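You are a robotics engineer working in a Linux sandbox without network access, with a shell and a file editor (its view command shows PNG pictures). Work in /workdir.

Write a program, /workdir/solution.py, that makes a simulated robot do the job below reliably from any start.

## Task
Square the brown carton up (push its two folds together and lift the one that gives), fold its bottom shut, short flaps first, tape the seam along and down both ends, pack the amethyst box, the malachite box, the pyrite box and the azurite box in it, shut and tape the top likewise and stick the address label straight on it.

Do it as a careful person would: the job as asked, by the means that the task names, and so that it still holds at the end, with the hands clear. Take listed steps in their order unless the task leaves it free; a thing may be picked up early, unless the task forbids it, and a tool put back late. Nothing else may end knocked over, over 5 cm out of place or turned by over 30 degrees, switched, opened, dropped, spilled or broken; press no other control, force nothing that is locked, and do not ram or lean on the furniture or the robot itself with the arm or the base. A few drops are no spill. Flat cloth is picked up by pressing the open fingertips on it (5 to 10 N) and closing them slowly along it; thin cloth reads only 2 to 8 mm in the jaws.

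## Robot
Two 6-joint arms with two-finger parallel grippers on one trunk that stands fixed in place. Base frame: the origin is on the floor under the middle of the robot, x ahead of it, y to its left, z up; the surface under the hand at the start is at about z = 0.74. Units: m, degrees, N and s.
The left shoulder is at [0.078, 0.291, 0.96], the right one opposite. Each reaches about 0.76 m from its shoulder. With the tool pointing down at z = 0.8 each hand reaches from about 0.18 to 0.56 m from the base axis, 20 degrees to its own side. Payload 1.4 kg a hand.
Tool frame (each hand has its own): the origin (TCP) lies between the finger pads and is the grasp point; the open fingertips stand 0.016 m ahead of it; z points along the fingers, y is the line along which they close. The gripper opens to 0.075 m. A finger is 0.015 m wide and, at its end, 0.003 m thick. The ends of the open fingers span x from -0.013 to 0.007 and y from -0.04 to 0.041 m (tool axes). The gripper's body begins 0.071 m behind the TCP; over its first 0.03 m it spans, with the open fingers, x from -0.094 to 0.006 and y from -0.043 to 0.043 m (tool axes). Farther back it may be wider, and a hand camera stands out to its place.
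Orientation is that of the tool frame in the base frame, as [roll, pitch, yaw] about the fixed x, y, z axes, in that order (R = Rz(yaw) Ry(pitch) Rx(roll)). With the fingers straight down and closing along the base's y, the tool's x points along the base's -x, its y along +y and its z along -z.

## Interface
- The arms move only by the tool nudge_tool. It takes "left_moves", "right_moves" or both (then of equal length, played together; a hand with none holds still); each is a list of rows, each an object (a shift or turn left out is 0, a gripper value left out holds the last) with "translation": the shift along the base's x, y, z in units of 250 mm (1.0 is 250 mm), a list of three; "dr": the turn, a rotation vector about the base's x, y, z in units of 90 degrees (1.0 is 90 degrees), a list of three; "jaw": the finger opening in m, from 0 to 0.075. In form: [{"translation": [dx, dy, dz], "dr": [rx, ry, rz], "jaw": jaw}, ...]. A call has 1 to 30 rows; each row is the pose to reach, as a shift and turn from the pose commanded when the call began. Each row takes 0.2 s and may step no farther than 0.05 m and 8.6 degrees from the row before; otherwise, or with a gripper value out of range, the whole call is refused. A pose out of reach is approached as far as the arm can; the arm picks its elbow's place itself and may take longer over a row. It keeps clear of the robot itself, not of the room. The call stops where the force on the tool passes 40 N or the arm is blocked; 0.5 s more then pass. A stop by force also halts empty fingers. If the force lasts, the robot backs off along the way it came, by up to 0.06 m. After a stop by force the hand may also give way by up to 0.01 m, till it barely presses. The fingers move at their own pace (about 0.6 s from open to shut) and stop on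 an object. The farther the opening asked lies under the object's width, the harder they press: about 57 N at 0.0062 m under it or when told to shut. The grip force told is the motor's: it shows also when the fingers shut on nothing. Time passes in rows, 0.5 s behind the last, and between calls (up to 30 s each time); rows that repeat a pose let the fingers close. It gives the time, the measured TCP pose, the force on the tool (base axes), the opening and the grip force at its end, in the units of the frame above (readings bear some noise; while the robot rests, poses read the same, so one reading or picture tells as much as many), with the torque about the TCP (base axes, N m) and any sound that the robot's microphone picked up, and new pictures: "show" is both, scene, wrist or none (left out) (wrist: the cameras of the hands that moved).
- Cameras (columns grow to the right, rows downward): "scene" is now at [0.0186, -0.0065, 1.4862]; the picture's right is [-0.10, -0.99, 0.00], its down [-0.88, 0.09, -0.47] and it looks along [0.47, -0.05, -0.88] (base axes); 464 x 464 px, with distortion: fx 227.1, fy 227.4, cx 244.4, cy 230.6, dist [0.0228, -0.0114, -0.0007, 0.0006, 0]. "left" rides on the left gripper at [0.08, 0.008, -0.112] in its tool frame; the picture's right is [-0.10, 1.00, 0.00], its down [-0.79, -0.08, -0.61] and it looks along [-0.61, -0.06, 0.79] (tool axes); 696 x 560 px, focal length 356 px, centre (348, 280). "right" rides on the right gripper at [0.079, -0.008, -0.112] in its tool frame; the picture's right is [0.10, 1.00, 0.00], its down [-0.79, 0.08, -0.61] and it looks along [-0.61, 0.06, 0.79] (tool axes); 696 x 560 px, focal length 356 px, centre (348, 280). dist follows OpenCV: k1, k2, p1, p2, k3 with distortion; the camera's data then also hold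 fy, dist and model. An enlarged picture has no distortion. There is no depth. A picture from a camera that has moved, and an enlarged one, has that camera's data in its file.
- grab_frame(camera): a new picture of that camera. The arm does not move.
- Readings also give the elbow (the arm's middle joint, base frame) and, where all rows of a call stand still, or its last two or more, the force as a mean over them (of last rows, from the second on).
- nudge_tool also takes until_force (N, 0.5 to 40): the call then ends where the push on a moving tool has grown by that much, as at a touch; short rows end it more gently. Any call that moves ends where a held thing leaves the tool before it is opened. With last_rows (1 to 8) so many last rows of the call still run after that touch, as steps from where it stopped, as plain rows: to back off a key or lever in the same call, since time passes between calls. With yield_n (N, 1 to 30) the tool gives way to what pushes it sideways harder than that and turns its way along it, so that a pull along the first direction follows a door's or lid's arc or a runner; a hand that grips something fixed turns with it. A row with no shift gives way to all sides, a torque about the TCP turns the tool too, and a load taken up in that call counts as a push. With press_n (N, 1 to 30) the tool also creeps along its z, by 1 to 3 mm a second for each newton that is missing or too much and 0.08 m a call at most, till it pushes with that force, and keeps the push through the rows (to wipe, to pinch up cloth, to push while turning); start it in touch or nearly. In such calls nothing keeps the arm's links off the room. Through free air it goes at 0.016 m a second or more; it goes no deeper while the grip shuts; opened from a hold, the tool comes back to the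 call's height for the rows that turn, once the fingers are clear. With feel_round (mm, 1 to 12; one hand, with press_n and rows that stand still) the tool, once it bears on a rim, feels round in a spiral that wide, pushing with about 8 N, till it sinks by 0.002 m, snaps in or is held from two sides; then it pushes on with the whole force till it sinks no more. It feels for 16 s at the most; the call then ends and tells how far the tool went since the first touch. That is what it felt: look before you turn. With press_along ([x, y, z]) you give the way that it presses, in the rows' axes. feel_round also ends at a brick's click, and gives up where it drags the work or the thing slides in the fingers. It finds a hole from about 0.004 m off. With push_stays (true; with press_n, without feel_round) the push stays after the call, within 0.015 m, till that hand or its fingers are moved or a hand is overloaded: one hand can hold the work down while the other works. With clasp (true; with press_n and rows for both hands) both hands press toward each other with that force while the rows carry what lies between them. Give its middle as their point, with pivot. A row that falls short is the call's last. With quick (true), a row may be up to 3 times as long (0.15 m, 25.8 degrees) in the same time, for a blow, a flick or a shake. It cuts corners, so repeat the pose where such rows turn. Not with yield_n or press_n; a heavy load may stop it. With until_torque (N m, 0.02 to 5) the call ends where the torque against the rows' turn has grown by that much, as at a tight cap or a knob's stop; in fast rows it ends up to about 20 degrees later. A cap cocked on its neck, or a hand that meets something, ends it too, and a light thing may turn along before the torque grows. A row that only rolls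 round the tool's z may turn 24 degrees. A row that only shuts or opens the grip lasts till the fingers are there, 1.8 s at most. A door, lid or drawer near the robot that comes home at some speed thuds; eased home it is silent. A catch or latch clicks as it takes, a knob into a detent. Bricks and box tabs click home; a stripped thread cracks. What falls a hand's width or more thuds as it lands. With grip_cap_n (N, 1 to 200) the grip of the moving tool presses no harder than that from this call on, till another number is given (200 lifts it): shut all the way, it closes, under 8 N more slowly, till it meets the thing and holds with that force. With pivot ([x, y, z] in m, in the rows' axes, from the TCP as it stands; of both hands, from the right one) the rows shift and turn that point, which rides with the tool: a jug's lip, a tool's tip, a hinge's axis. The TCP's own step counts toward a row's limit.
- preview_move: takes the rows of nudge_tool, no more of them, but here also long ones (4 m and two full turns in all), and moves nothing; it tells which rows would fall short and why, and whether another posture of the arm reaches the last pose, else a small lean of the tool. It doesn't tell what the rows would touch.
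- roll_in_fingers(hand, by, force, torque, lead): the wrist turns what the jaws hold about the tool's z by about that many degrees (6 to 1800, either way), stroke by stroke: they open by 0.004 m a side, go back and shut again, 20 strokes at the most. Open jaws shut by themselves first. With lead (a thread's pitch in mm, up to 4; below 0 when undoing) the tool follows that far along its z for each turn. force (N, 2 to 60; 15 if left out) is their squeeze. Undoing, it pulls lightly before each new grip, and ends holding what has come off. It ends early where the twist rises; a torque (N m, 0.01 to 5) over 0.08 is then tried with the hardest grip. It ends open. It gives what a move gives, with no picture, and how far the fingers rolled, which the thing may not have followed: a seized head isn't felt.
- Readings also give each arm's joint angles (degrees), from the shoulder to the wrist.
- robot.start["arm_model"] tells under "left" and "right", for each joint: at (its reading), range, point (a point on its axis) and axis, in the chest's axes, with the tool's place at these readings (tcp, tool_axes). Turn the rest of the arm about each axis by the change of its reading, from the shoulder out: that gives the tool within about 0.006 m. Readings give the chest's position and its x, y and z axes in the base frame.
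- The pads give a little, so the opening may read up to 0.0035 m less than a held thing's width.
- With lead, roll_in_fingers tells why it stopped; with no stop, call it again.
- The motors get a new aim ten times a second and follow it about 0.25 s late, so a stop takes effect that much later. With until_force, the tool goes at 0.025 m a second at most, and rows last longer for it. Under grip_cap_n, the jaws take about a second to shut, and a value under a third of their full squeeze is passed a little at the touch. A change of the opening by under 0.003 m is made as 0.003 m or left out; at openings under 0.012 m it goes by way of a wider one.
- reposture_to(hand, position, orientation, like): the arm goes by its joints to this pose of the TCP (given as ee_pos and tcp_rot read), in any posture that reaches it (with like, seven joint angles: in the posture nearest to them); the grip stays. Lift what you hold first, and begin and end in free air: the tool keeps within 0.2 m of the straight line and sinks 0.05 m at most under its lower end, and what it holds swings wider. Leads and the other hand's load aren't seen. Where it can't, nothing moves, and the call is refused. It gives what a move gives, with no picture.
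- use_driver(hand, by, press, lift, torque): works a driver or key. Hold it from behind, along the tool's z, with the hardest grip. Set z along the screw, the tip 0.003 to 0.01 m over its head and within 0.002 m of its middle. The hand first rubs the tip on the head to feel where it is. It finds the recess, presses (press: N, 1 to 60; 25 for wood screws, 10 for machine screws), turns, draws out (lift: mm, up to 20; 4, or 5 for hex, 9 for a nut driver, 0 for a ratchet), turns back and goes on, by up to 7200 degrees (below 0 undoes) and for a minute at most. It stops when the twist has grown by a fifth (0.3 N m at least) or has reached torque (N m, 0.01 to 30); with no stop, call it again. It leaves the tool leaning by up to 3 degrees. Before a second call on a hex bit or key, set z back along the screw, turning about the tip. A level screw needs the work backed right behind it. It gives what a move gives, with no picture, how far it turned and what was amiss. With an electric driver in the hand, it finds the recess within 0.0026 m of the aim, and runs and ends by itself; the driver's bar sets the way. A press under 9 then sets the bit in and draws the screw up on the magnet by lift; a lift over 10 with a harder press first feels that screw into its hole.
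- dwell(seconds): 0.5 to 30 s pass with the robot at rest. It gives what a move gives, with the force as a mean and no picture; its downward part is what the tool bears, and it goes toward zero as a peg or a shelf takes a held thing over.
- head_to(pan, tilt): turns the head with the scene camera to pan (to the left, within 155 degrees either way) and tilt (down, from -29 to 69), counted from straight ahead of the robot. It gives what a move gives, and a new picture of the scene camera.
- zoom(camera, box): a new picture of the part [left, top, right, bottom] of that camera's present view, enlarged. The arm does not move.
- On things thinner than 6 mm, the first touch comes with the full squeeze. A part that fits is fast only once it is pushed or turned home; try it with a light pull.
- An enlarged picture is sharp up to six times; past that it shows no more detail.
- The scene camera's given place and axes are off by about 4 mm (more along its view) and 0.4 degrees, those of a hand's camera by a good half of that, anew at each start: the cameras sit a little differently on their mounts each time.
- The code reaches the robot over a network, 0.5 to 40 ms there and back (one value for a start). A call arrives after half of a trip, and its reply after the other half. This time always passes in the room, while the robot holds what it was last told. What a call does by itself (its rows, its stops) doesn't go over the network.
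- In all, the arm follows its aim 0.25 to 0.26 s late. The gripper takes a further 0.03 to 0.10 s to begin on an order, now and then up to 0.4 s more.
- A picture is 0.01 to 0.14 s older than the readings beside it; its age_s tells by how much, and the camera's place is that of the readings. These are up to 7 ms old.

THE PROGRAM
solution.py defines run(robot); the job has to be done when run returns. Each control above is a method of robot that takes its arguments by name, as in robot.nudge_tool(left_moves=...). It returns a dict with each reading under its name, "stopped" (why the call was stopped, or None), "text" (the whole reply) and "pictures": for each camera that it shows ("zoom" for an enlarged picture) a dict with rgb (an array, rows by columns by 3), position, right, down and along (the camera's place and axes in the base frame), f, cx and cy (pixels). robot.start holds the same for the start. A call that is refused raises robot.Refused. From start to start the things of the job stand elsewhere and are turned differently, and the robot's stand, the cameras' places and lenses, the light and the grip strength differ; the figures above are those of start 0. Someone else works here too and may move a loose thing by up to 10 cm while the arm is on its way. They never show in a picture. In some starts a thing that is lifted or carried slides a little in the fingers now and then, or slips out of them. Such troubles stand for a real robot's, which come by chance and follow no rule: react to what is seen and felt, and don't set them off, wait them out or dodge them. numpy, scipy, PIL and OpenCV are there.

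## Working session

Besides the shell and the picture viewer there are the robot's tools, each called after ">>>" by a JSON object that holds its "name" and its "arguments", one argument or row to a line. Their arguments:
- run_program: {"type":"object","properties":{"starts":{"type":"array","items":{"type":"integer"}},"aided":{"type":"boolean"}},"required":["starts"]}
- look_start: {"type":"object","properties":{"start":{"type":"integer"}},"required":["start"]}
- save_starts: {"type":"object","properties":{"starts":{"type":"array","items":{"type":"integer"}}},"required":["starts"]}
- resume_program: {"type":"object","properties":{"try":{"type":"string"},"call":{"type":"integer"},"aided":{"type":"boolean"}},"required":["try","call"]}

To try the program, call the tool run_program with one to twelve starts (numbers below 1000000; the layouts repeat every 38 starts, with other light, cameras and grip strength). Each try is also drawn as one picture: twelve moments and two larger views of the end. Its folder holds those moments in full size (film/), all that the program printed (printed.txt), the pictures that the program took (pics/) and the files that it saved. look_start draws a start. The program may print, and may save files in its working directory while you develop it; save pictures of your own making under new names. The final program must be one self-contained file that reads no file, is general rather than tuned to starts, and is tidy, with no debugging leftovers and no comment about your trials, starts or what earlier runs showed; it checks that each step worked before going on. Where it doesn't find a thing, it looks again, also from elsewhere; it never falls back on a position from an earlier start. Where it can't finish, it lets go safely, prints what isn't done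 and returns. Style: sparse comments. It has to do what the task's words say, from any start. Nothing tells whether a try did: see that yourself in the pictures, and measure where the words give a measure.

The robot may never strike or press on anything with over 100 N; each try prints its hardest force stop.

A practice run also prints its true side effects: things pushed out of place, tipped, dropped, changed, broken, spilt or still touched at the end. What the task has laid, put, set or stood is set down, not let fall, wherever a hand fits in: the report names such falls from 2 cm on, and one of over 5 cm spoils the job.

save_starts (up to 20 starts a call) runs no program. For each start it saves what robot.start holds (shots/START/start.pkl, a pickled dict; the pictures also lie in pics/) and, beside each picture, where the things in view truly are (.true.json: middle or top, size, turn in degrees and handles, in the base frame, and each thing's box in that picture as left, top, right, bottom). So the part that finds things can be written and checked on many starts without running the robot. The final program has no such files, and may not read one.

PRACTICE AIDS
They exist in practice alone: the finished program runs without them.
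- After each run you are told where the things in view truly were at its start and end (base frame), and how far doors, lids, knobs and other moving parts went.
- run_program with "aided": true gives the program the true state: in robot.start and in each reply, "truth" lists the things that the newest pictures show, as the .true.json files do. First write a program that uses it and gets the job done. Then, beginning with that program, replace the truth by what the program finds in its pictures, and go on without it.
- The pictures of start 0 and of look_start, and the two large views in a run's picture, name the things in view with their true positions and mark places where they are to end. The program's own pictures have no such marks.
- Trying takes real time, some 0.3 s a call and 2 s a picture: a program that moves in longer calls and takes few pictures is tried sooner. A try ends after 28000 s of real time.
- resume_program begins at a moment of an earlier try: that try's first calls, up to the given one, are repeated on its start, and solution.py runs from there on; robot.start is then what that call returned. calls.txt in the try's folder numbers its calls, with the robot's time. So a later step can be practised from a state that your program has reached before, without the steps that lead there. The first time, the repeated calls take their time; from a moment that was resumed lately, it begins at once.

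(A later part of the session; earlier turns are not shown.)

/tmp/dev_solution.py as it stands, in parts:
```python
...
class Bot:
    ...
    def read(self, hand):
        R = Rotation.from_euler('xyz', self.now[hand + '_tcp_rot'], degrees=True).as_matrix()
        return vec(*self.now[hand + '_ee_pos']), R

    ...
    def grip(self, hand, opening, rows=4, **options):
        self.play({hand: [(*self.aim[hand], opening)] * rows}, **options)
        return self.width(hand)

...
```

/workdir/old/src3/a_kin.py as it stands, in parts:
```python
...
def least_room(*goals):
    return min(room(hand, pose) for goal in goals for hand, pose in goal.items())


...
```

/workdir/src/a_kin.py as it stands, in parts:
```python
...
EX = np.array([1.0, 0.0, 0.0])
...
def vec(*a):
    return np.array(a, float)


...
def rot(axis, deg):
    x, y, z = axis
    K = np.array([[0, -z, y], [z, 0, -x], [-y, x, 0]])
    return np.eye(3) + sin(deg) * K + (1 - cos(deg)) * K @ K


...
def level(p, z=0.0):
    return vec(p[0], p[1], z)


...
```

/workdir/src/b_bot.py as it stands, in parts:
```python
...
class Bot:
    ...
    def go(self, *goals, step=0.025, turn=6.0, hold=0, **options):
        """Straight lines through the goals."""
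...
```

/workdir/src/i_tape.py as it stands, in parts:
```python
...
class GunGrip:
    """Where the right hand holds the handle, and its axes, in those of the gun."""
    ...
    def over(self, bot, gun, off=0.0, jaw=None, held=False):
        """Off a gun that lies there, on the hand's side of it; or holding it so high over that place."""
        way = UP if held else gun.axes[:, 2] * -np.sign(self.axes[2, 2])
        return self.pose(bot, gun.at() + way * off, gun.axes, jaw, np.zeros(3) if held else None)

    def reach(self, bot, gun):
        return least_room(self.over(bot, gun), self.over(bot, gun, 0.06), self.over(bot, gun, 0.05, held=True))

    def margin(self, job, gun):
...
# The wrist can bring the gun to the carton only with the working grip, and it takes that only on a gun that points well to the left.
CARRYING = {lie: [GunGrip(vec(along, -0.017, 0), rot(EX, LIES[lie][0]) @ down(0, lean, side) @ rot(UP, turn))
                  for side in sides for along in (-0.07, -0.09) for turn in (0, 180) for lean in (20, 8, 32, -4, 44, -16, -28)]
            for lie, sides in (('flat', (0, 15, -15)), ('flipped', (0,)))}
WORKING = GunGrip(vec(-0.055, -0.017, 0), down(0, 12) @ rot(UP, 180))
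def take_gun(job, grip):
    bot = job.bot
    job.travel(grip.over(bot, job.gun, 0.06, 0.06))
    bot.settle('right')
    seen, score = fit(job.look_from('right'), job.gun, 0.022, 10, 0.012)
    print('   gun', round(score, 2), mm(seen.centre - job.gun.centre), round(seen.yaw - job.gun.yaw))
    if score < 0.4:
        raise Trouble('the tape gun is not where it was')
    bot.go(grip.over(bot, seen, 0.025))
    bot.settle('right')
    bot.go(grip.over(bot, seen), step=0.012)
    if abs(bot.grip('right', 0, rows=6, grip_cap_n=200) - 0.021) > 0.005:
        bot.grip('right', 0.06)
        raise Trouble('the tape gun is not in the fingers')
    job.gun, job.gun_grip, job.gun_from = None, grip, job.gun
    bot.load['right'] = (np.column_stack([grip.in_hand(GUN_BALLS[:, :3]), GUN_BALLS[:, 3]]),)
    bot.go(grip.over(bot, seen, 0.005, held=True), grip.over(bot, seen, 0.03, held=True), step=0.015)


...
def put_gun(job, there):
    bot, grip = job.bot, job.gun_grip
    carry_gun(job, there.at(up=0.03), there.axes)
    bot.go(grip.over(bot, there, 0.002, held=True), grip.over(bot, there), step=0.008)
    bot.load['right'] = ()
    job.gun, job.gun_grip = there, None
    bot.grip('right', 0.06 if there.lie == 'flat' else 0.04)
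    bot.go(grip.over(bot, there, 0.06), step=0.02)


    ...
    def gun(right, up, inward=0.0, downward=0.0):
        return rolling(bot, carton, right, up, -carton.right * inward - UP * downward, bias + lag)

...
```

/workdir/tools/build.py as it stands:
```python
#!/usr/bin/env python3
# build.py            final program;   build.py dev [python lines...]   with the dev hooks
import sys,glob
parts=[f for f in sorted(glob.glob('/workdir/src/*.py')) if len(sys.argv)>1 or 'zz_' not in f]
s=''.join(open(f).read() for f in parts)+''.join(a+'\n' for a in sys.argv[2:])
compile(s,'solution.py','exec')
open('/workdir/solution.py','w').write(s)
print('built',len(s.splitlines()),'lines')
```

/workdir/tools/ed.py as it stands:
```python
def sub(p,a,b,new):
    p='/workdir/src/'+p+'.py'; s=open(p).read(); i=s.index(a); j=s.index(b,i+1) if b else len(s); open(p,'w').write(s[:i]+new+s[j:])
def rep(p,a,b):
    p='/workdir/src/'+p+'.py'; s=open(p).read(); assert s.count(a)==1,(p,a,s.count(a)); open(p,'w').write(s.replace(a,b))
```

View /tmp/m.png

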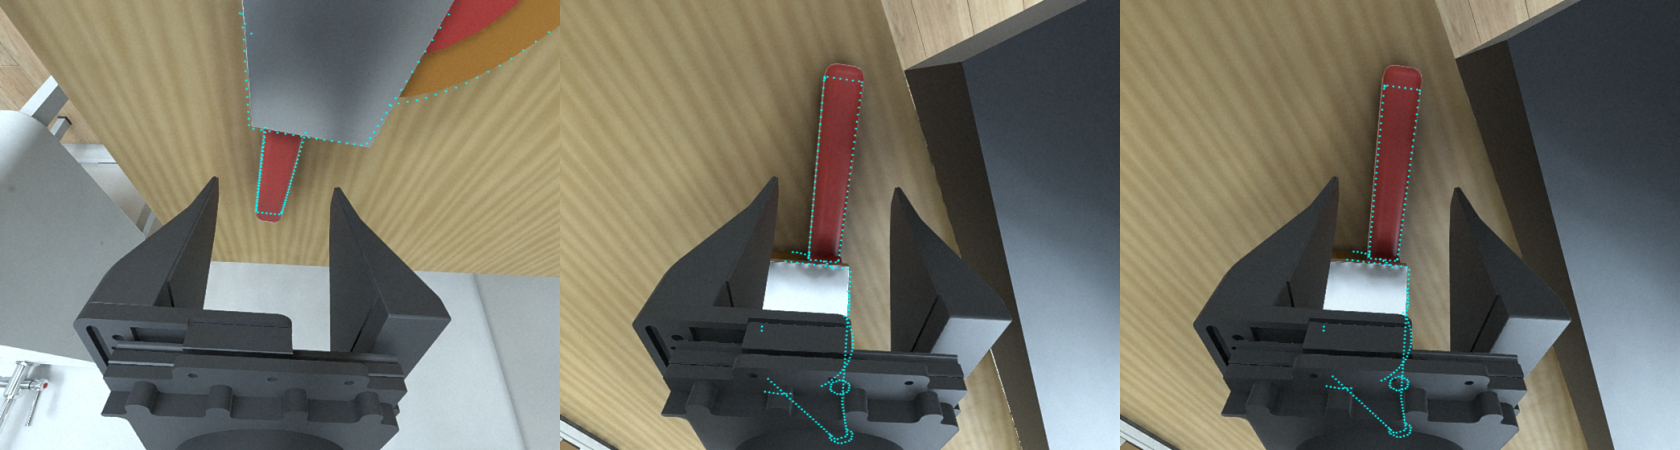

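```bash
cd /workdir && cat runs/09[3-9]_start*/log.txt | grep "^   gun " | tr -d '[]' | awk '{print $5}' | sort -n | uniq -c | tr '\n' ';'; echo; cat runs/09[3-9]_start*/log.txt | grep -c "not in the fingers"; cat runs/09[3-9]_start*/log.txt | grep "TROUBLE" | cut -c1-90 | sort | uniq -c | sort -rn | head -20
```

```text
      4 -16;      2 -15;      1 -14;      4 -13;      4 -12;      2 -11;      2 -10;      2 -9;      1 -7;      5 -6;      2 -5;      5 -4;     11 -3;     13 -2;     15 -1;      2 -0;      2 0;      2 1;      1 3;      5 4;      3 5;      2 6;      1 8;      1 9;      1 10;      1 14;
11
     16   TROUBLE: not found: tape gun
     15   TROUBLE: the fingers do not get round the pyrite box
     15   TROUBLE: a move fell short
     10   TROUBLE: the label is not straight on the carton
      8   TROUBLE: the label is not in the fingers
      8   TROUBLE: not found: pyrite
      8   TROUBLE: not found: label
      5   TROUBLE: the carton is not as expected
      4   TROUBLE: the fingers do not get round the azurite box
      3   TROUBLE: there is no room to open the carton
      3   TROUBLE: the pyrite box is not in the fingers
      3   TROUBLE: something lies under the fingers
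      2   TROUBLE: a move ended early: stopped in row 1 (left hand): the held thing left the tool;
      2   TROUBLE: a long flap still stands up
      1   TROUBLE: the tape did not take
      1   TROUBLE: the azurite box cannot be reached
      1   TROUBLE: the amethyst box cannot be reached
      1   TROUBLE: a move ended early: stopped in row 7 (right hand): the held thing left the tool
      1   TROUBLE: a move ended early: stopped in row 5 (right hand): the held thing left the tool
      1   TROUBLE: a move ended early: stopped in row 5 (left hand): the held thing left the tool;
```

```bash
cd /workdir && python3 - <<'EOF'
exec(open('tools/ed.py').read())
rep('i_tape','''    def reach(self, bot, gun):
        return least_room(self.over(bot, gun), self.over(bot, gun, 0.06), self.over(bot, gun, 0.05, held=True))
''','''    def leaving(self, bot, gun):
        """From a gun on edge the lower finger first swings out from under the handle."""
        if gun.lie != 'leaning':
            return [self.over(bot, gun, 0.06)]
        axes = rot(EX, -35) @ self.axes
        return [GunGrip(level(self.at) - axes[:, 2] * back, axes).over(bot, gun, jaw=0.06) for back in (0, 0.07)]

    def reach(self, bot, gun):
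        return least_room(self.over(bot, gun), self.over(bot, gun, 0.05, held=True), *self.leaving(bot, gun))
''')
rep('i_tape','''CARRYING = {lie: [GunGrip(vec(along, -0.017, 0), rot''','''CARRYING = {lie: [GunGrip(vec(along, -0.017, high), rot''')
rep('i_tape','''for lie, sides in (('flat', (0, 15, -15)), ('flipped', (0,)))}''','''for lie, sides, high in (('flat', (0, 15, -15), 0), ('flipped', (0,), -0.008))}''')
rep('i_tape','''job.gun, 0.022, 10, 0.012)''','''job.gun, 0.022, 10, 0.012 * (job.gun.lie == 'flat'))''')
rep('i_tape','''    bot.go(grip.over(bot, there, 0.06), step=0.02)''','''    bot.go(*grip.leaving(bot, there), step=0.02)''')
EOF
grep -n "def level" -A3 src/a_kin.py; python3 tools/build.py dev "LAST=9; FORCE='096_start6/ck_08.pkl'"
```

```text
63:def level(p, z=0.0):
64-    return vec(p[0], p[1], z)
65-
66-
built 2542 lines
```

>>> {"name": "resume_program", "arguments": {
  "try": "096_start6",
  "call": 311,
  "aided": true
}}

```text
start 6: the program ran to its end; ended at 904 s after 191 calls; force stops 0; side effects: none; picture: runs/103_start6/film.png
truly, at the start (base frame, m): brown carton middle [0.313, -0.12, 0.742], turned -81.0 degrees; amethyst box middle [0.19, 0.047, 0.757], turned -79.0 degrees; brown carton inside top [0.272, -0.126, 0.813], turned -81.0 degrees; malachite box middle [0.204, 0.197, 0.757], turned 155.0 degrees; pyrite box middle [0.31, 0.086, 0.757], turned 56.0 degrees; azurite box middle [0.32, 0.24, 0.757], turned 73.0 degrees; address label middle [0.469, 0.095, 0.815], turned -102.0 degrees; brown carton left wall middle [0.308, -0.085, 0.748], turned to 2.0 degrees (shut 90.0, open 0.0); brown carton left bottom flap middle [0.229, -0.097, 0.748], turned to 0.0 degrees (shut 90.0, open 0.0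); brown carton front bottom flap middle [0.23, -0.132, 0.742], turned to 0.0 degrees (shut 90.0, open 0.0); brown carton left top flap middle [0.387, -0.073, 0.748], turned to 0.0 degrees (shut 90.0, open 0.0); brown carton front top flap middle [0.396, -0.107, 0.742], turned to 0.0 degrees (shut 90.0, open 0.0); brown carton back wall middle [0.334, -0.258, 0.751], turned to 178.0 degrees (shut 90.0, open 0.0); brown carton back bottom flap middle [0.251, -0.27, 0.751], turned to 0.0 degrees (shut 90.0, open 0.0); label feeder middle [0.494, 0.089, 0.777], turned -102.0 degrees; brown carton back top flap middle [0.417, -0.246, 0.751], turned to 0.0 degrees (shut 90.0, open 0.0)
truly, at the end (base frame, m): brown carton middle [0.481, -0.135, 0.859], turned 97.0 degrees; amethyst box middle [0.419, 0.229, 0.757], turned -3.0 degrees; brown carton inside top [0.41, -0.144, 0.901], turned 97.0 degrees; malachite box middle [0.204, 0.197, 0.757], turned 155.0 degrees; pyrite box middle [0.31, 0.086, 0.757], turned 56.0 degrees; azurite box middle [0.32, 0.24, 0.757], turned 73.0 degrees; address label middle [0.469, 0.095, 0.815], turned -102.0 degrees; red tape gun middle [0.42, -0.519, 0.769], turned 43.0 degrees; brown carton left wall middle [0.423, -0.253, 0.859], turned to 92.5 degrees (shut 90.0, open 0.0); brown carton left bottom flap middle [0.418, -0.218, 0.896], turned to 101.0 degrees (shut 90.0, open 0.0); brown carton back wall middle [0.34, -0.159, 0.859], turned to 87.5 degrees (shut 90.0, open 0.0); brown carton back bottom flap middle [0.375, -0.154, 0.907], turned to 90.6 degrees (shut 90.0, open 0.0); brown carton back top flap middle [0.34, -0.159, 0.775], turned to 0.9 degrees (shut 90.0, open 0.0)
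truly, parts that move: brown carton left wall turns from 90 (shut) to 0 (open) degrees: 2 at the start, 2 to 92.5 on the way, 92.5 at the end; brown carton left bottom flap turns from 90 (shut) to 0 (open) degrees: 0 at the start, 0 to 101.3 on the way, 101 at the end; brown carton front bottom flap turns from 90 (shut) to 0 (open) degrees: 0 at the start, 0 to 90.6 on the way, 90.6 at the end; brown carton left top flap turns from 90 (shut) to 0 (open) degrees: 0 at the start, 0 to 0.3 on the way, 0.3 at the end; brown carton front top flap turns from 90 (shut) to 0 (open) degrees: 0 at the start, 0 to 0.2 on the way, 0.2 at the end; brown carton back wall turns from 90 (shut) to 0 (open) degrees: 178 at the start, 87.5 to 178 on the way, 87.5 at the end; brown carton back bottom flap turns from 90 (shut) to 0 (open) degrees: 0 at the start, 0 to 90.6 on the way, 90.6 at the end; brown carton back top flap turns from 90 (shut) to 0 (open) degrees: 0 at the start, 0 to 1.4 on the way, 0.9 at the end
```

```bash
cd /workdir && grep -v " see " runs/103_start6/log.txt | cut -c1-200 | tail -30; grep  gun runs/103_start6/moves.txt | cut -c1-105 | sed -n 1,44p
```

```text
   gun 0.76 [10 -3 -6] 2
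   carry 22 30
  TROUBLE: a move ended early: stopped in row 30 (right hand): the held thing left the tool; the commanded pose is now the measured one
   lies flipped [333 -261] 87 G[333 -249 767]y86t176
   edge 16.0 [420 -380] -50 [-70 -17 -8] [-0.07  0.    1.  ]
   gun 0.45 [9 -6 0] -2
  TROUBLE: the tape gun is not in the fingers
   lies flipped [333 -261] 87 G[332 -249 767]y87t176
   edge 16.0 [420 -380] -50 [-70 -17 -8] [-0.07  0.    1.  ]
   gun 0.46 [9 -6 0] -2
   carry 23 -30
   lies roller up [431 -390] -55 G[429 -376 789]y-55t90
   lies flat [314 -457] -78 G[312 -444 769]y-79t0
   gun 0.73 [5 -22 -11] -2
   carry 40 190
   !! reach travel<travel<hover<take_by_ends<slide<straighte right -10 [  2.  73.  14.  98.  52. -44.]
  TROUBLE: a move fell short: row 10 (row 10: joint 4 at its end (1 is at the shoulder); short by 0.028 m and 3.0 degrees)
   !! reach draw_back<try_to<let_go_safely<recover right -4 [ -2.  68.  23.  92.  54. -49.]
   !! reach travel<travel<hover<take_by_ends<slide<straighte right -16 [  2.  74.  14. 104.  53. -57.]
  TROUBLE: a move fell short: row 12 (row 12: joint 4 at its end (1 is at the shoulder); short by 0.034 m and 6.0 degrees)
   !! reach draw_back<try_to<let_go_safely<recover right -5 [-15.  51.  43.  93.  63. -50.]
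   !! reach travel<travel<hover<take_by_ends<slide<straighte right -16 [  2.  74.  14. 104.  54. -57.]
   !! reach take_by_ends<slide<straighten<tape_end right -13 [  2.  74.  17. 101.  53. -57.]
   !! reach take_by_ends<slide<straighten<tape_end right -15 [  4.  77.  14. 103.  51. -54.]
   !! reach slide<straighten<tape_end right 0 [  4.  63.  41.  88.  51. -51.]
   gun 0.79 [6 -4 -6] -3
  TROUBLE: the tape gun is not in the fingers
a move fell short: row 1 (row 1: joint 4 at its end (1 is at the shoulder); short by 0.007 m and 1.0 degrees)
FAILED Trouble('gave up')
C[410 -147 859] y97 t90 W92 B101/?/?/91 T?/?/?/1
595 travel<travel<take_gun<stand_o r[294 -525 817] e[-2 3 -0] w60  G[320 -437 767]y81t175 C[369 -104 859]
596 settle<take_gun<stand_on_edge< r[295 -528 817] e[-1 0 -1] w60  G[320 -437 767]y81t175 C[369 -104 859]
597 take_gun<stand_on_edge<right_g r[295 -538 785] e[3 -3 2] w60  G[319 -437 768]y81t174 C[369 -104 859] 
597 settle<take_gun<stand_on_edge< r[291 -534 780] e[-2 1 -2] w60  G[319 -437 767]y81t175 C[369 -104 859]
599 take_gun<stand_on_edge<right_g r[291 -533 756] e[-2 0 -2] w60  G[319 -437 767]y80t174 C[369 -104 859]
601 grip<take_gun<stand_on_edge<ri r[291 -532 755] e[-1 1 -2] w22  G[320 -438 768]y80t176 C[369 -104 859]
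602 take_gun<stand_on_edge<right_g r[289 -531 783] e[-12 2 -11] w22  G[317 -437 794]y80t175 C[369 -104 85
608 carry_gun<put_gun<stand_on_edg r[489 -406 810] e[-7 3 -17] w22  G[420 -425 819]y-146t103 C[369 -104 8
610 put_gun<stand_on_edge<right_gu r[492 -406 785] e[-1 0 4] w22  G[423 -424 793]y-147t102 C[369 -104 859
613 grip<put_gun<stand_on_edge<rig r[492 -407 786] e[-0 -1 4] w40  G[416 -416 789]y-154t90 C[369 -104 859
615 put_gun<stand_on_edge<right_gu r[458 -384 823] e[-1 -1 -6] w60  G[415 -416 789]y-153t90 C[369 -104 85
619 travel<travel<park<see_gun<rig r[142 -501 929] e[-5 -2 -2] w60  G[415 -416 789]y-153t90 C[369 -104 85
624 travel<travel<shove_gun<right_ r[407 -499 844] e[0 -0 -3] w0  G[415 -416 789]y-153t90 C[369 -104 859]
625 settle<shove_gun<right_gun<mov r[405 -498 845] e[-2 1 -2] w0  G[415 -416 789]y-153t90 C[369 -104 859]
630 shove_gun<right_gun<move_gun<t r[358 -413 859] e[-4 1 -2] w0  G[371 -285 769]y-175t0 C[369 -104 859] 
630 shove_gun<right_gun<move_gun<t r[359 -414 898] e[-3 1 -3] w0  G[371 -285 769]y-175t0 C[369 -104 859] 
633 travel<travel<park<see_gun<rig r[145 -497 932] e[-2 2 2] w0  G[371 -285 769]y-175t0 C[369 -104 859] y
637 travel<travel<take_gun<move_gu r[457 -270 818] e[-3 0 3] w60  G[371 -285 769]y-175t0 C[369 -104 859] 
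638 settle<take_gun<move_gun<tape_ r[461 -271 813] e[1 0 -2] w60  G[371 -285 769]y-175t0 C[369 -104 859] 
639 take_gun<move_gun<tape_end r[467 -274 771] e[3 1 -1] w60  G[371 -285 769]y-175t0 C[369 -104 859] y87 
640 settle<take_gun<move_gun<tape_ r[462 -275 767] e[-2 -0 -5] w60  G[371 -285 769]y-175t0 C[369 -104 859
641 take_gun<move_gun<tape_end r[465 -274 748] e[0 1 1] w60  G[371 -285 769]y-175t0 C[369 -104 859] y87 t
643 grip<take_gun<move_gun<tape_en r[464 -274 746] e[-1 1 -1] w22  G[372 -286 769]y-176t0 C[369 -104 859]
645 take_gun<move_gun<tape_end r[462 -276 773] e[14 1 -18] w22  G[370 -287 794]y-176t0 C[369 -104 859] y8
652 travel<travel<carry_gun<put_gu r[384 -607 785] e[-13 -7 -17] w22  G[439 -510 798]y43t4 C[460 -93 859]
652 travel<travel<carry_gun<put_gu r[384 -607 785] e[-13 -7 -17] w22  G[439 -510 798]y43t4 C[460 -93 859]
654 put_gun<move_gun<tape_end r[388 -608 756] e[4 -4 2] w22  G[444 -510 774]y43t2  y128 t90 W92 B?/?/?/? 
657 grip<put_gun<move_gun<tape_end r[388 -609 756] e[4 -5 2] w60  G[447 -514 769]y43t0  y128 t90 W92 B?/?
658 put_gun<move_gun<tape_end r[381 -604 808] e[-3 -0 -7] w60  G[447 -514 769]y43t0 C[460 -93 859] y128 t
659 travel<travel<take_gun<tape_en r[410 -580 811] e[-1 -1 -4] w60  G[447 -514 769]y43t0 C[460 -93 859] y
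660 settle<take_gun<tape_end r[409 -580 813] e[-1 -1 -1] w60  G[447 -514 769]y43t0 C[460 -93 859] y128 t9
662 take_gun<tape_end r[420 -584 777] e[-2 -0 3] w60  G[447 -514 769]y43t0 C[460 -93 859] y128 t90 W92 B1
662 settle<take_gun<tape_end r[424 -584 775] e[1 -1 1] w60  G[447 -514 769]y43t0 C[460 -93 859] y128 t90 
664 take_gun<tape_end r[424 -586 751] e[1 -3 2] w60  G[447 -514 769]y43t0 C[460 -93 859] y128 t90 W92 B10
666 grip<take_gun<tape_end r[424 -586 750] e[2 -2 1] w22  G[448 -515 769]y44t0 C[460 -93 859] y128 t90 W9
667 take_gun<tape_end r[424 -585 777] e[-10 -4 -20] w22 R[349 235 -114] G[448 -515 794]y45t1 C[460 -93 85
673 carry_gun<stroke<tape_end r[391 -377 1026] e[0 0 0] w0 R[206 36 -74] G[334 -248 769]y86t180 C[460 -93
698 travel<travel<take_gun<stand_o r[311 -336 815] e[-1 -4 -0] w60  G[333 -249 767]y86t176 C[460 -93 903]
698 settle<take_gun<stand_on_edge< r[310 -332 815] e[-2 -0 -1] w60  G[333 -249 767]y86t176 C[460 -93 903]
700 take_gun<stand_on_edge<right_g r[320 -333 780] e[1 1 -0] w60  G[333 -249 767]y86t176 C[460 -94 859] W
701 take_gun<stand_on_edge<right_g r[327 -333 762] e[7 -2 7] w60  G[335 -250 768]y86t174 C[460 -94 859] W
703 grip<take_gun<stand_on_edge<ri r[326 -333 762] e[6 -1 6] w53  G[333 -249 767]y87t176 C[460 -94 859] W
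704 grip<take_gun<stand_on_edge<ri r[326 -333 762] e[7 -1 6] w60  G[332 -249 767]y87t176 C[460 -94 859] W
734 travel<travel<take_gun<stand_o r[313 -332 816] e[1 -0 1] w60  G[332 -249 767]y87t176 C[460 -94 859] W
```

```bash
cd /workdir; grep -v " see " runs/103_start6/log.txt | cut -c1-170 | head -14; cut -c1-150 runs/103_start6/moves.txt | awk '$1>=640 && $1<=700' | cut -c1-140; sed -n 1,200p src/f_open.py | grep -n "def straighten" ; grep -n "def straighten" -A22 src/*.py
```

```text
== 8 tape_end t=587.3
   lies flipped [325 -448] 81 G[325 -437 767]y81t176
   edge 11.6 [420 -440] -150 [-70 -17 -8] [-0.47  0.    0.88]
   gun 0.67 [-2 -11 0] -2
   carry 35 35
   lies roller up [414 -433] 208 G[415 -416 789]y-153t90
   lies flat [372 -298] -174 G[371 -285 769]y-175t0
   gun 0.72 [3 0 -8] -3
   carry 17 -16
   gun 0.76 [10 -3 -6] 2
   carry 22 30
  TROUBLE: a move ended early: stopped in row 30 (right hand): the held thing left the tool; the commanded pose is now the measured one
   lies flipped [333 -261] 87 G[333 -249 767]y86t176
   edge 16.0 [420 -380] -50 [-70 -17 -8] [-0.07  0.    1.  ]
640 settle<take_gun<move_gun<tape_ r[462 -275 767] e[-2 -0 -5] w60  G[371 -285 769]y-175t0 C[369 -104 859] y87 t90 W92 B101/?/91/91 T0/?/0/0
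641 take_gun<move_gun<tape_end r[465 -274 748] e[0 1 1] w60  G[371 -285 769]y-175t0 C[369 -104 859] y87 t90 W92 B101/?/91/91 T0/?/0/0 
643 grip<take_gun<move_gun<tape_en r[464 -274 746] e[-1 1 -1] w22  G[372 -286 769]y-176t0 C[369 -104 859] y87 t90 W92 B101/?/91/91 T0/?/0/0 
645 take_gun<move_gun<tape_end r[462 -276 773] e[14 1 -18] w22  G[370 -287 794]y-176t0 C[369 -104 859] y87 t90 W92 B101/?/91/91 T0/?/0/0 
652 travel<travel<carry_gun<put_gu r[384 -607 785] e[-13 -7 -17] w22  G[439 -510 798]y43t4 C[460 -93 859] y128 t90 W92 B?/?/?/? T0/?/?/0 
652 travel<travel<carry_gun<put_gu r[384 -607 785] e[-13 -7 -17] w22  G[439 -510 798]y43t4 C[460 -93 859] y128 t90 W92 B?/?/?/? T0/?/?/0 
654 put_gun<move_gun<tape_end r[388 -608 756] e[4 -4 2] w22  G[444 -510 774]y43t2  y128 t90 W92 B?/?/?/? T0/?/?/0 
657 grip<put_gun<move_gun<tape_end r[388 -609 756] e[4 -5 2] w60  G[447 -514 769]y43t0  y128 t90 W92 B?/?/?/? T0/?/?/0 
658 put_gun<move_gun<tape_end r[381 -604 808] e[-3 -0 -7] w60  G[447 -514 769]y43t0 C[460 -93 859] y128 t90 W92 B?/?/?/? T0/?/?/0 
659 travel<travel<park<tape_end l[142 484 930] e[1 -1 -1] w0   C[460 -93 859] y128 t90 W92 B?/?/?/? T0/?/?/0 
659 travel<travel<take_gun<tape_en r[410 -580 811] e[-1 -1 -4] w60  G[447 -514 769]y43t0 C[460 -93 859] y128 t90 W92 B101/?/?/91 T0/?/?/0 
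660 settle<take_gun<tape_end r[409 -580 813] e[-1 -1 -1] w60  G[447 -514 769]y43t0 C[460 -93 859] y128 t90 W92 B101/?/?/91 T0/?/?/0 
662 take_gun<tape_end r[420 -584 777] e[-2 -0 3] w60  G[447 -514 769]y43t0 C[460 -93 859] y128 t90 W92 B101/?/?/? T0/?/?/0 
662 settle<take_gun<tape_end r[424 -584 775] e[1 -1 1] w60  G[447 -514 769]y43t0 C[460 -93 859] y128 t90 W92 B101/?/?/? T0/?/?/0 
664 take_gun<tape_end r[424 -586 751] e[1 -3 2] w60  G[447 -514 769]y43t0 C[460 -93 859] y128 t90 W92 B101/?/?/? T0/?/?/0 
666 grip<take_gun<tape_end r[424 -586 750] e[2 -2 1] w22  G[448 -515 769]y44t0 C[460 -93 859] y128 t90 W92 B101/?/?/? T0/?/?/0 
667 take_gun<tape_end r[424 -585 777] e[-10 -4 -20] w22 R[349 235 -114] G[448 -515 794]y45t1 C[460 -93 859] y128 t90 W92 B101/?/?/? T0/?/?/0
673 carry_gun<stroke<tape_end r[391 -377 1026] e[0 0 0] w0 R[206 36 -74] G[334 -248 769]y86t180 C[460 -93 859] y128 t90 W92 B101/102/91/91 T
674 draw_back<try_to<let_go_safely l[141 482 933] e[-1 -2 -2] w0   C[460 -93 859] y128 t90 W92 B101/102/91/91 T0/?/?/0 
676 draw_back<try_to<let_go_safely l[139 477 982] e[0 -0 -3] w0   C[460 -93 859] y128 t90 W92 B101/102/91/91 T0/?/?/0 
677 draw_back<try_to<let_go_safely l[139 477 1022] e[0 -1 -3] w0   C[460 -93 859] y128 t90 W92 B101/102/91/91 T0/?/?/0 
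678 draw_back<try_to<let_go_safely r[391 -378 1029] e[1 -1 -2] w0   C[460 -93 859] y128 t90 W92 B101/102/91/91 T0/?/?/0 
680 travel<travel<park<try_to<let_ l[141 484 934] e[1 0 3] w0 r[148 -496 931] e[1 3 0] w0   C[460 -93 859] y128 t90 W? B?/?/?/? T?/?/?/? 
681 settle<try_to<let_go_safely<re l[141 484 930] e[0 -0 -1] w0 r[146 -499 931] e[-1 -1 -0] w0   C[460 -93 859] y128 t90 W? B?/?/?/? T?/?/?/
687 travel<travel<park<look_round< l[141 484 930] e[0 -1 -1] w0 r[146 -500 931] e[-1 -1 0] w0   C[460 -93 859] y128 t90 W? B?/?/?/? T?/?/?/?
698 travel<travel<take_gun<stand_o r[311 -336 815] e[-1 -4 -0] w60  G[333 -249 767]y86t176 C[460 -93 903] W? B101/102/91/91 T?/?/?/0 
698 settle<take_gun<stand_on_edge< r[310 -332 815] e[-2 -0 -1] w60  G[333 -249 767]y86t176 C[460 -93 903] W? B101/102/91/91 T?/?/?/0 
700 take_gun<stand_on_edge<right_g r[320 -333 780] e[1 1 -0] w60  G[333 -249 767]y86t176 C[460 -94 859] W92 B101/102/91/91 T0/?/?/0 
src/f_open.py:354:def straighten(job, yaw=0.0, within=7.0):
src/f_open.py-355-    """Slides the standing carton back to the work spot, and square, where it has drifted."""
src/f_open.py-356-    for _ in range(3):
src/f_open.py-357-        skew = job.carton.skew
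src/f_open.py-358-        if not job.carton.differs(Thing(job.spot, yaw), 0.018, within) and -5 < skew < 12:
src/f_open.py-359-            return
src/f_open.py-360-        askew = EX * (0.018 if skew < -3 else 0.005 * (job.carton.stance == 'bottom up' and skew < 6))
src/f_open.py-361-        slide(job, replace(job.carton, centre=job.spot, yaw=yaw, skew=0), askew)
src/f_open.py-362-
src/f_open.py-363-
src/f_open.py-364-def cheeks(bot, M, yaw, force=0.0, out=0.0):
src/f_open.py-365-    """Closed fingertips on both long walls, for any yaw from 0 to -180."""
src/f_open.py-366-    def through(*values):
src/f_open.py-367-        return np.interp(-yaw, (0, 90, 180), values)
src/f_open.py-368-    more = max(0, M[0] - 0.39) * 250
src/f_open.py-369-    axes = {'left': down(through(0, -10, 0), through(22, 18, 25 + more), through(-33, -35, -47)),
src/f_open.py-370-            'right': down(0, through(5 + more, 10, 22), 33)}
src/f_open.py-371-    return {h: bot.pose(h, M - heading(yaw) * SIDE[h] * (WIDTH / 2 + 0.008 + out) - UP * 0.018, axes[h], 0,
src/f_open.py-372-                        force=heading(yaw) * SIDE[h] * force) for h in HANDS}
src/f_open.py-373-
src/f_open.py-374-
src/f_open.py-375-def turn_round(job):
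src/f_open.py-376-    """Turns the shut carton till its taped end is on the left."""
```

```bash
cd /workdir && sed -n 255,400p src/f_open.py; grep -E "^ *[0-9]+ (take_by|slide|travel<travel<hover)" runs/103_start6/moves.txt | cut -c1-170
```

```text
def best_raising(job, lying, stance):
    there = replace(lying, centre=job.spot, yaw=0, skew=0, stance=stance, flaps=UNFOLDED if stance == 'upright' else lying.flaps)
    return max((Raising(lying, there, aslant) for aslant in (-45, -51, -57)), key=lambda raising: min(raising.reach(job.bot), 12))


def lying_place(job):
    """Where the carton can lie clear of the other things, and be stood up again."""
    rim, others = dots(rectangle(0.118, 0.108, LABEL_Z) + rectangle(0.118, 0.108, 0.76), 0.02)[0], job.blocks(job.carton)

    def cost(lying):
        raising = best_raising(job, lying, 'bottom up')
        return (0.5 * max(0, 3 - raising.reach(job.bot)) + 20 * apart(lying.centre, job.spot + EX * 0.025)
                + 300 * max(0, 0.015 - min(gap(lying.place(rim), 0, others), raising.clearance(others) + 0.005))
                + 300 * max(0, job.table_from + 0.135 - lying.centre[0]))
    return min((replace(job.carton, centre=job.spot + vec(x, y, 0), yaw=0, skew=0, stance='lying')
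                for x in (0.015, 0.025, 0.035, 0.045, 0.055) for y in (0, -0.02, -0.04, -0.06)), key=cost)


def lay_down(job):
    """Tips the standing carton ahead on to its far wall.

    The wrists turn just as fast as it rises on its edge, so it is all one whether it turns with them or swings between
    the fingertips.
    """
    bot, force, there = job.bot, 3.5, replace(lying_place(job), turned=False)
    grip = vec(-0.028, 0, -0.007 if job.carton.flaps[NEAR] > 45 else 0.004)
    end = there.middle + rot(EY, 90) @ grip
    edge = level(there.middle - EX * (WALL / 2 + FLAP), TABLE)

    def arc(angle):
        return edge + rot(EY, angle - 90) @ (end - edge)

    def utmost(point, yaw, pitches):
        fine = [p for p in pitches if least_room(Clasp(point, yaw, p).goal(bot, out=0.03, up=0.03)) > 4]
        return fine[0] if fine else pitches[-1]
    first = utmost(job.carton.middle + rot(UP, job.carton.yaw) @ grip, job.carton.yaw, np.arange(-39, -10, 3))
    turn = min(57, utmost(end, 0, np.arange(21, 0, -3)) - first)
    start = take_by_ends(job, grip, force, pitch=first)
    # With its heavy end swinging under, the shut carton may go all the way round.
    job.expect(there, *[replace(there, stance='upright', flaps=UNFOLDED)] * (there.flaps[NEAR] > 45))
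    rise = [Clasp(level(start.point + (arc(46) - start.point) * t, arc(min(turn * t, 42))[2] + 0.01), start.yaw * (1 - t), first + turn * t)
            for t in np.linspace(0, 1, 9)[1:]]
    bot.go(*[clasp.goal(bot, force, bear=0.25) for clasp in rise], step=0.008, turn=4)
    roll = [Clasp(P, 0, first + turn) for P in (arc(46), arc(58), arc(72) - UP * 0.003, end + UP * 0.018, end - vec(0.025, 0, 0.003))]
    for clasp in roll:
        bot.go(clasp.goal(bot, force, bear=-0.5), step=0.008)
    let_go(bot, roll[-1])
    job.recognise()
    if job.carton.stance == 'bottom up':
        raise Trouble('the carton did not tip over')


def raise_up(job, stance):
    """Stands the lying carton on its far end."""
    bot, lead = job.bot, Raising.LEAD
    raising = best_raising(job, job.carton, stance)
    if (raising.reach(bot) < 2 or raising.clearance(job.blocks(job.carton)) < 0.005) and job.carton.differs(lying_place(job), 0.012, 6):
        slide(job, lying_place(job))
        job.park('right')
        raising = best_raising(job, job.carton, stance)
    job.hover(lambda: replace(raising, lying=job.carton).goal(bot, 0, 0, 0.075, 0.07), 0)
    hold = functools.partial(replace(raising, lying=job.carton).goal, bot)
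    bot.go(hold(0, -0.008, 0.05))
    bot.settle('left')
    bot.go(hold(0, -0.012), step=0.012)
    bot.grip('left', 0, rows=7, grip_cap_n=9)
    job.expect(raising.there)
    bot.go(hold(lead / 3), hold(lead * 2 / 3), hold(lead), step=0.008)
    if not 0.0005 < bot.grip('left', 0, grip_cap_n=30) < 0.008:
        raise Trouble('the flap is not in the fingers')
    for angles in ((lead, 40, 50), (60, 70), (80,)):
        bot.go(*[hold(a, 0.016) for a in angles], step=0.01, turn=4)
    bot.go(hold(92, 0.006), hold(90, -0.018), step=0.006, turn=4, hold=1)
    bot.go(hold(90, -0.018, jaw=0.03), hold=3)
    bot.go(hold(90, -0.012, 0.065), step=0.012)
    job.recognise()
    if job.carton.stance == 'lying':
        raise Trouble('the carton does not stand')


def stand_up(job):
    """A carton that lay with its bottom away from the robot needs two more quarter turns."""
    while job.carton.stance == 'lying' or job.carton.turned:
        if job.carton.stance == 'lying':
            raise_up(job, 'bottom up')
        else:
            lay_down(job)
    straighten(job)


def turn_upright(job):
    if job.carton.stance == 'bottom up':
        straighten(job)
        lay_down(job)
    if job.carton.stance == 'lying':
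        raise_up(job, 'upright')


def straighten(job, yaw=0.0, within=7.0):
    """Slides the standing carton back to the work spot, and square, where it has drifted."""
    for _ in range(3):
        skew = job.carton.skew
        if not job.carton.differs(Thing(job.spot, yaw), 0.018, within) and -5 < skew < 12:
            return
        askew = EX * (0.018 if skew < -3 else 0.005 * (job.carton.stance == 'bottom up' and skew < 6))
        slide(job, replace(job.carton, centre=job.spot, yaw=yaw, skew=0), askew)


def cheeks(bot, M, yaw, force=0.0, out=0.0):
    """Closed fingertips on both long walls, for any yaw from 0 to -180."""
    def through(*values):
        return np.interp(-yaw, (0, 90, 180), values)
    more = max(0, M[0] - 0.39) * 250
    axes = {'left': down(through(0, -10, 0), through(22, 18, 25 + more), through(-33, -35, -47)),
            'right': down(0, through(5 + more, 10, 22), 33)}
    return {h: bot.pose(h, M - heading(yaw) * SIDE[h] * (WIDTH / 2 + 0.008 + out) - UP * 0.018, axes[h], 0,
                        force=heading(yaw) * SIDE[h] * force) for h in HANDS}


def turn_round(job):
    """Turns the shut carton till its taped end is on the left."""
    bot = job.bot

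    def taped_yaw():
        pic = job.see_carton()
        return job.carton.yaw - 180 * (not seam_is_taped(pic, job.carton, (0.07, 0.09)))
    if job.attempt and wrap(taped_yaw() + 90) < -50:
        return straighten(job)
    yaw = wrap(taped_yaw() + 90) - 90 if job.attempt else job.carton.yaw
    job.hover(lambda: cheeks(bot, job.carton.at(), yaw + wrap(job.carton.yaw - yaw, 180), out=0.025), 0.045)
    M, yaw = job.carton.at(), yaw + wrap(job.carton.yaw - yaw, 180)
    there = level(job.spot, M[2])
    bot.go(cheeks(bot, M, yaw, out=0.025))
    bot.settle(*HANDS)
    job.carton = replace(job.carton, yaw=90)
    job.expect(replace(job.carton, centre=job.spot, yaw=2))
    bot.go(cheeks(bot, M, yaw), cheeks(bot, M, yaw, 3), step=0.012)
    bot.go(*[cheeks(bot, M + (there - M) * t, yaw + (-196 - yaw) * t, 3) for t in np.linspace(0, 1, 30)[1:]], turn=7)
    free = cheeks(bot, there, -196, out=0.02)
    bot.go(free, {h: raised(pose, 0.045) for h, pose in free.items()}, step=0.015)
    job.park()
    job.recognise()
    if abs(wrap(taped_yaw() + 180)) > 40:
        raise Trouble('the carton did not turn round')
    straighten(job)
796 travel<travel<hover<take_by_en l[361 350 900] e[-2 1 -1] w0 r[552 -276 867] e[15 -32 -9] w0   C[471 -124 859] W92 B101/101/91/91 T?/?/?/1 
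817 travel<travel<hover<take_by_en l[387 309 904] e[-2 -2 -1] w0 r[472 -418 930] e[-14 -58 5] w0   C[472 -124 903] W? B101/101/91/91 T?/?/?/1 
838 travel<travel<hover<take_by_en l[366 -41 889] e[-2 2 -0] w0 r[490 -273 876] e[-17 -53 5] w0   C[472 -124 903] W? B101/101/91/91 T?/?/?/1 
840 take_by_ends<slide<straighten< l[373 -48 860] e[-1 -1 1] w0 r[498 -273 852] e[-17 -54 8] w0   C[472 -124 859] y138 t90 W92 B101/101/91/91 T?/-0/?/1 
841 take_by_ends<slide<straighten< l[388 -57 859] e[-14 17 -15] w0 r[495 -265 852] e[-7 -69 1] w0   C[474 -122 860] y137 t90 W92 B101/101/91/91 T?/-0/?/1 
845 slide<straighten<tape_end l[357 -23 867] e[-2 -1 -2] w0 r[348 -277 866] e[-18 -55 4] w0   C[430 -130 859] y114 t90 W92 B101/101/91/91 T?/-0/?/1 
853 travel<travel<hover<take_by_en l[369 -14 887] e[-3 -0 -2] w0 r[473 -320 891] e[-21 -59 3] w0   C[430 -130 859] y114 t90 W92 B101/101/91/91 T?/-0/?/? 
855 take_by_ends<slide<straighten< l[377 -20 862] e[2 -2 3] w0 r[473 -316 866] e[-20 -59 8] w0   C[430 -130 859] y114 t90 W92 B101/101/91/91 T?/-0/?/1 
857 take_by_ends<slide<straighten< l[390 -47 869] e[-1 5 -5] w0 r[455 -284 864] e[-20 -59 2] w0   C[436 -142 859] y113 t90 W92 B101/101/91/91 T?/-0/?/1 
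860 slide<straighten<tape_end l[360 -22 866] e[1 0 -3] w0 r[347 -279 867] e[-18 -56 4] w0   C[416 -136 859] y103 t90 W92 B101/101/91/91 T?/-0/?/1 
867 travel<travel<hover<take_by_en l[384 -12 890] e[2 2 2] w0 r[436 -335 893] e[-19 -55 5] w0   C[416 -136 859] y103 t90 W92 B101/101/91/91 T?/-0/?/? 
869 take_by_ends<slide<straighten< l[388 -21 859] e[2 0 1] w0 r[439 -334 865] e[-16 -56 7] w0   C[416 -136 859] y103 t90 W92 B101/101/91/91 T?/-0/?/? 
871 take_by_ends<slide<straighten< l[393 -53 865] e[-2 3 -6] w0 r[426 -303 864] e[-18 -58 2] w0   C[420 -153 859] y102 t90 W92 B101/101/91/91 T?/-0/?/1 
873 slide<straighten<tape_end l[357 -23 864] e[-2 -2 -4] w0 r[349 -281 866] e[-17 -58 4] w0   C[410 -147 859] y97 t90 W92 B101/101/91/91 T?/-0/?/1 
```

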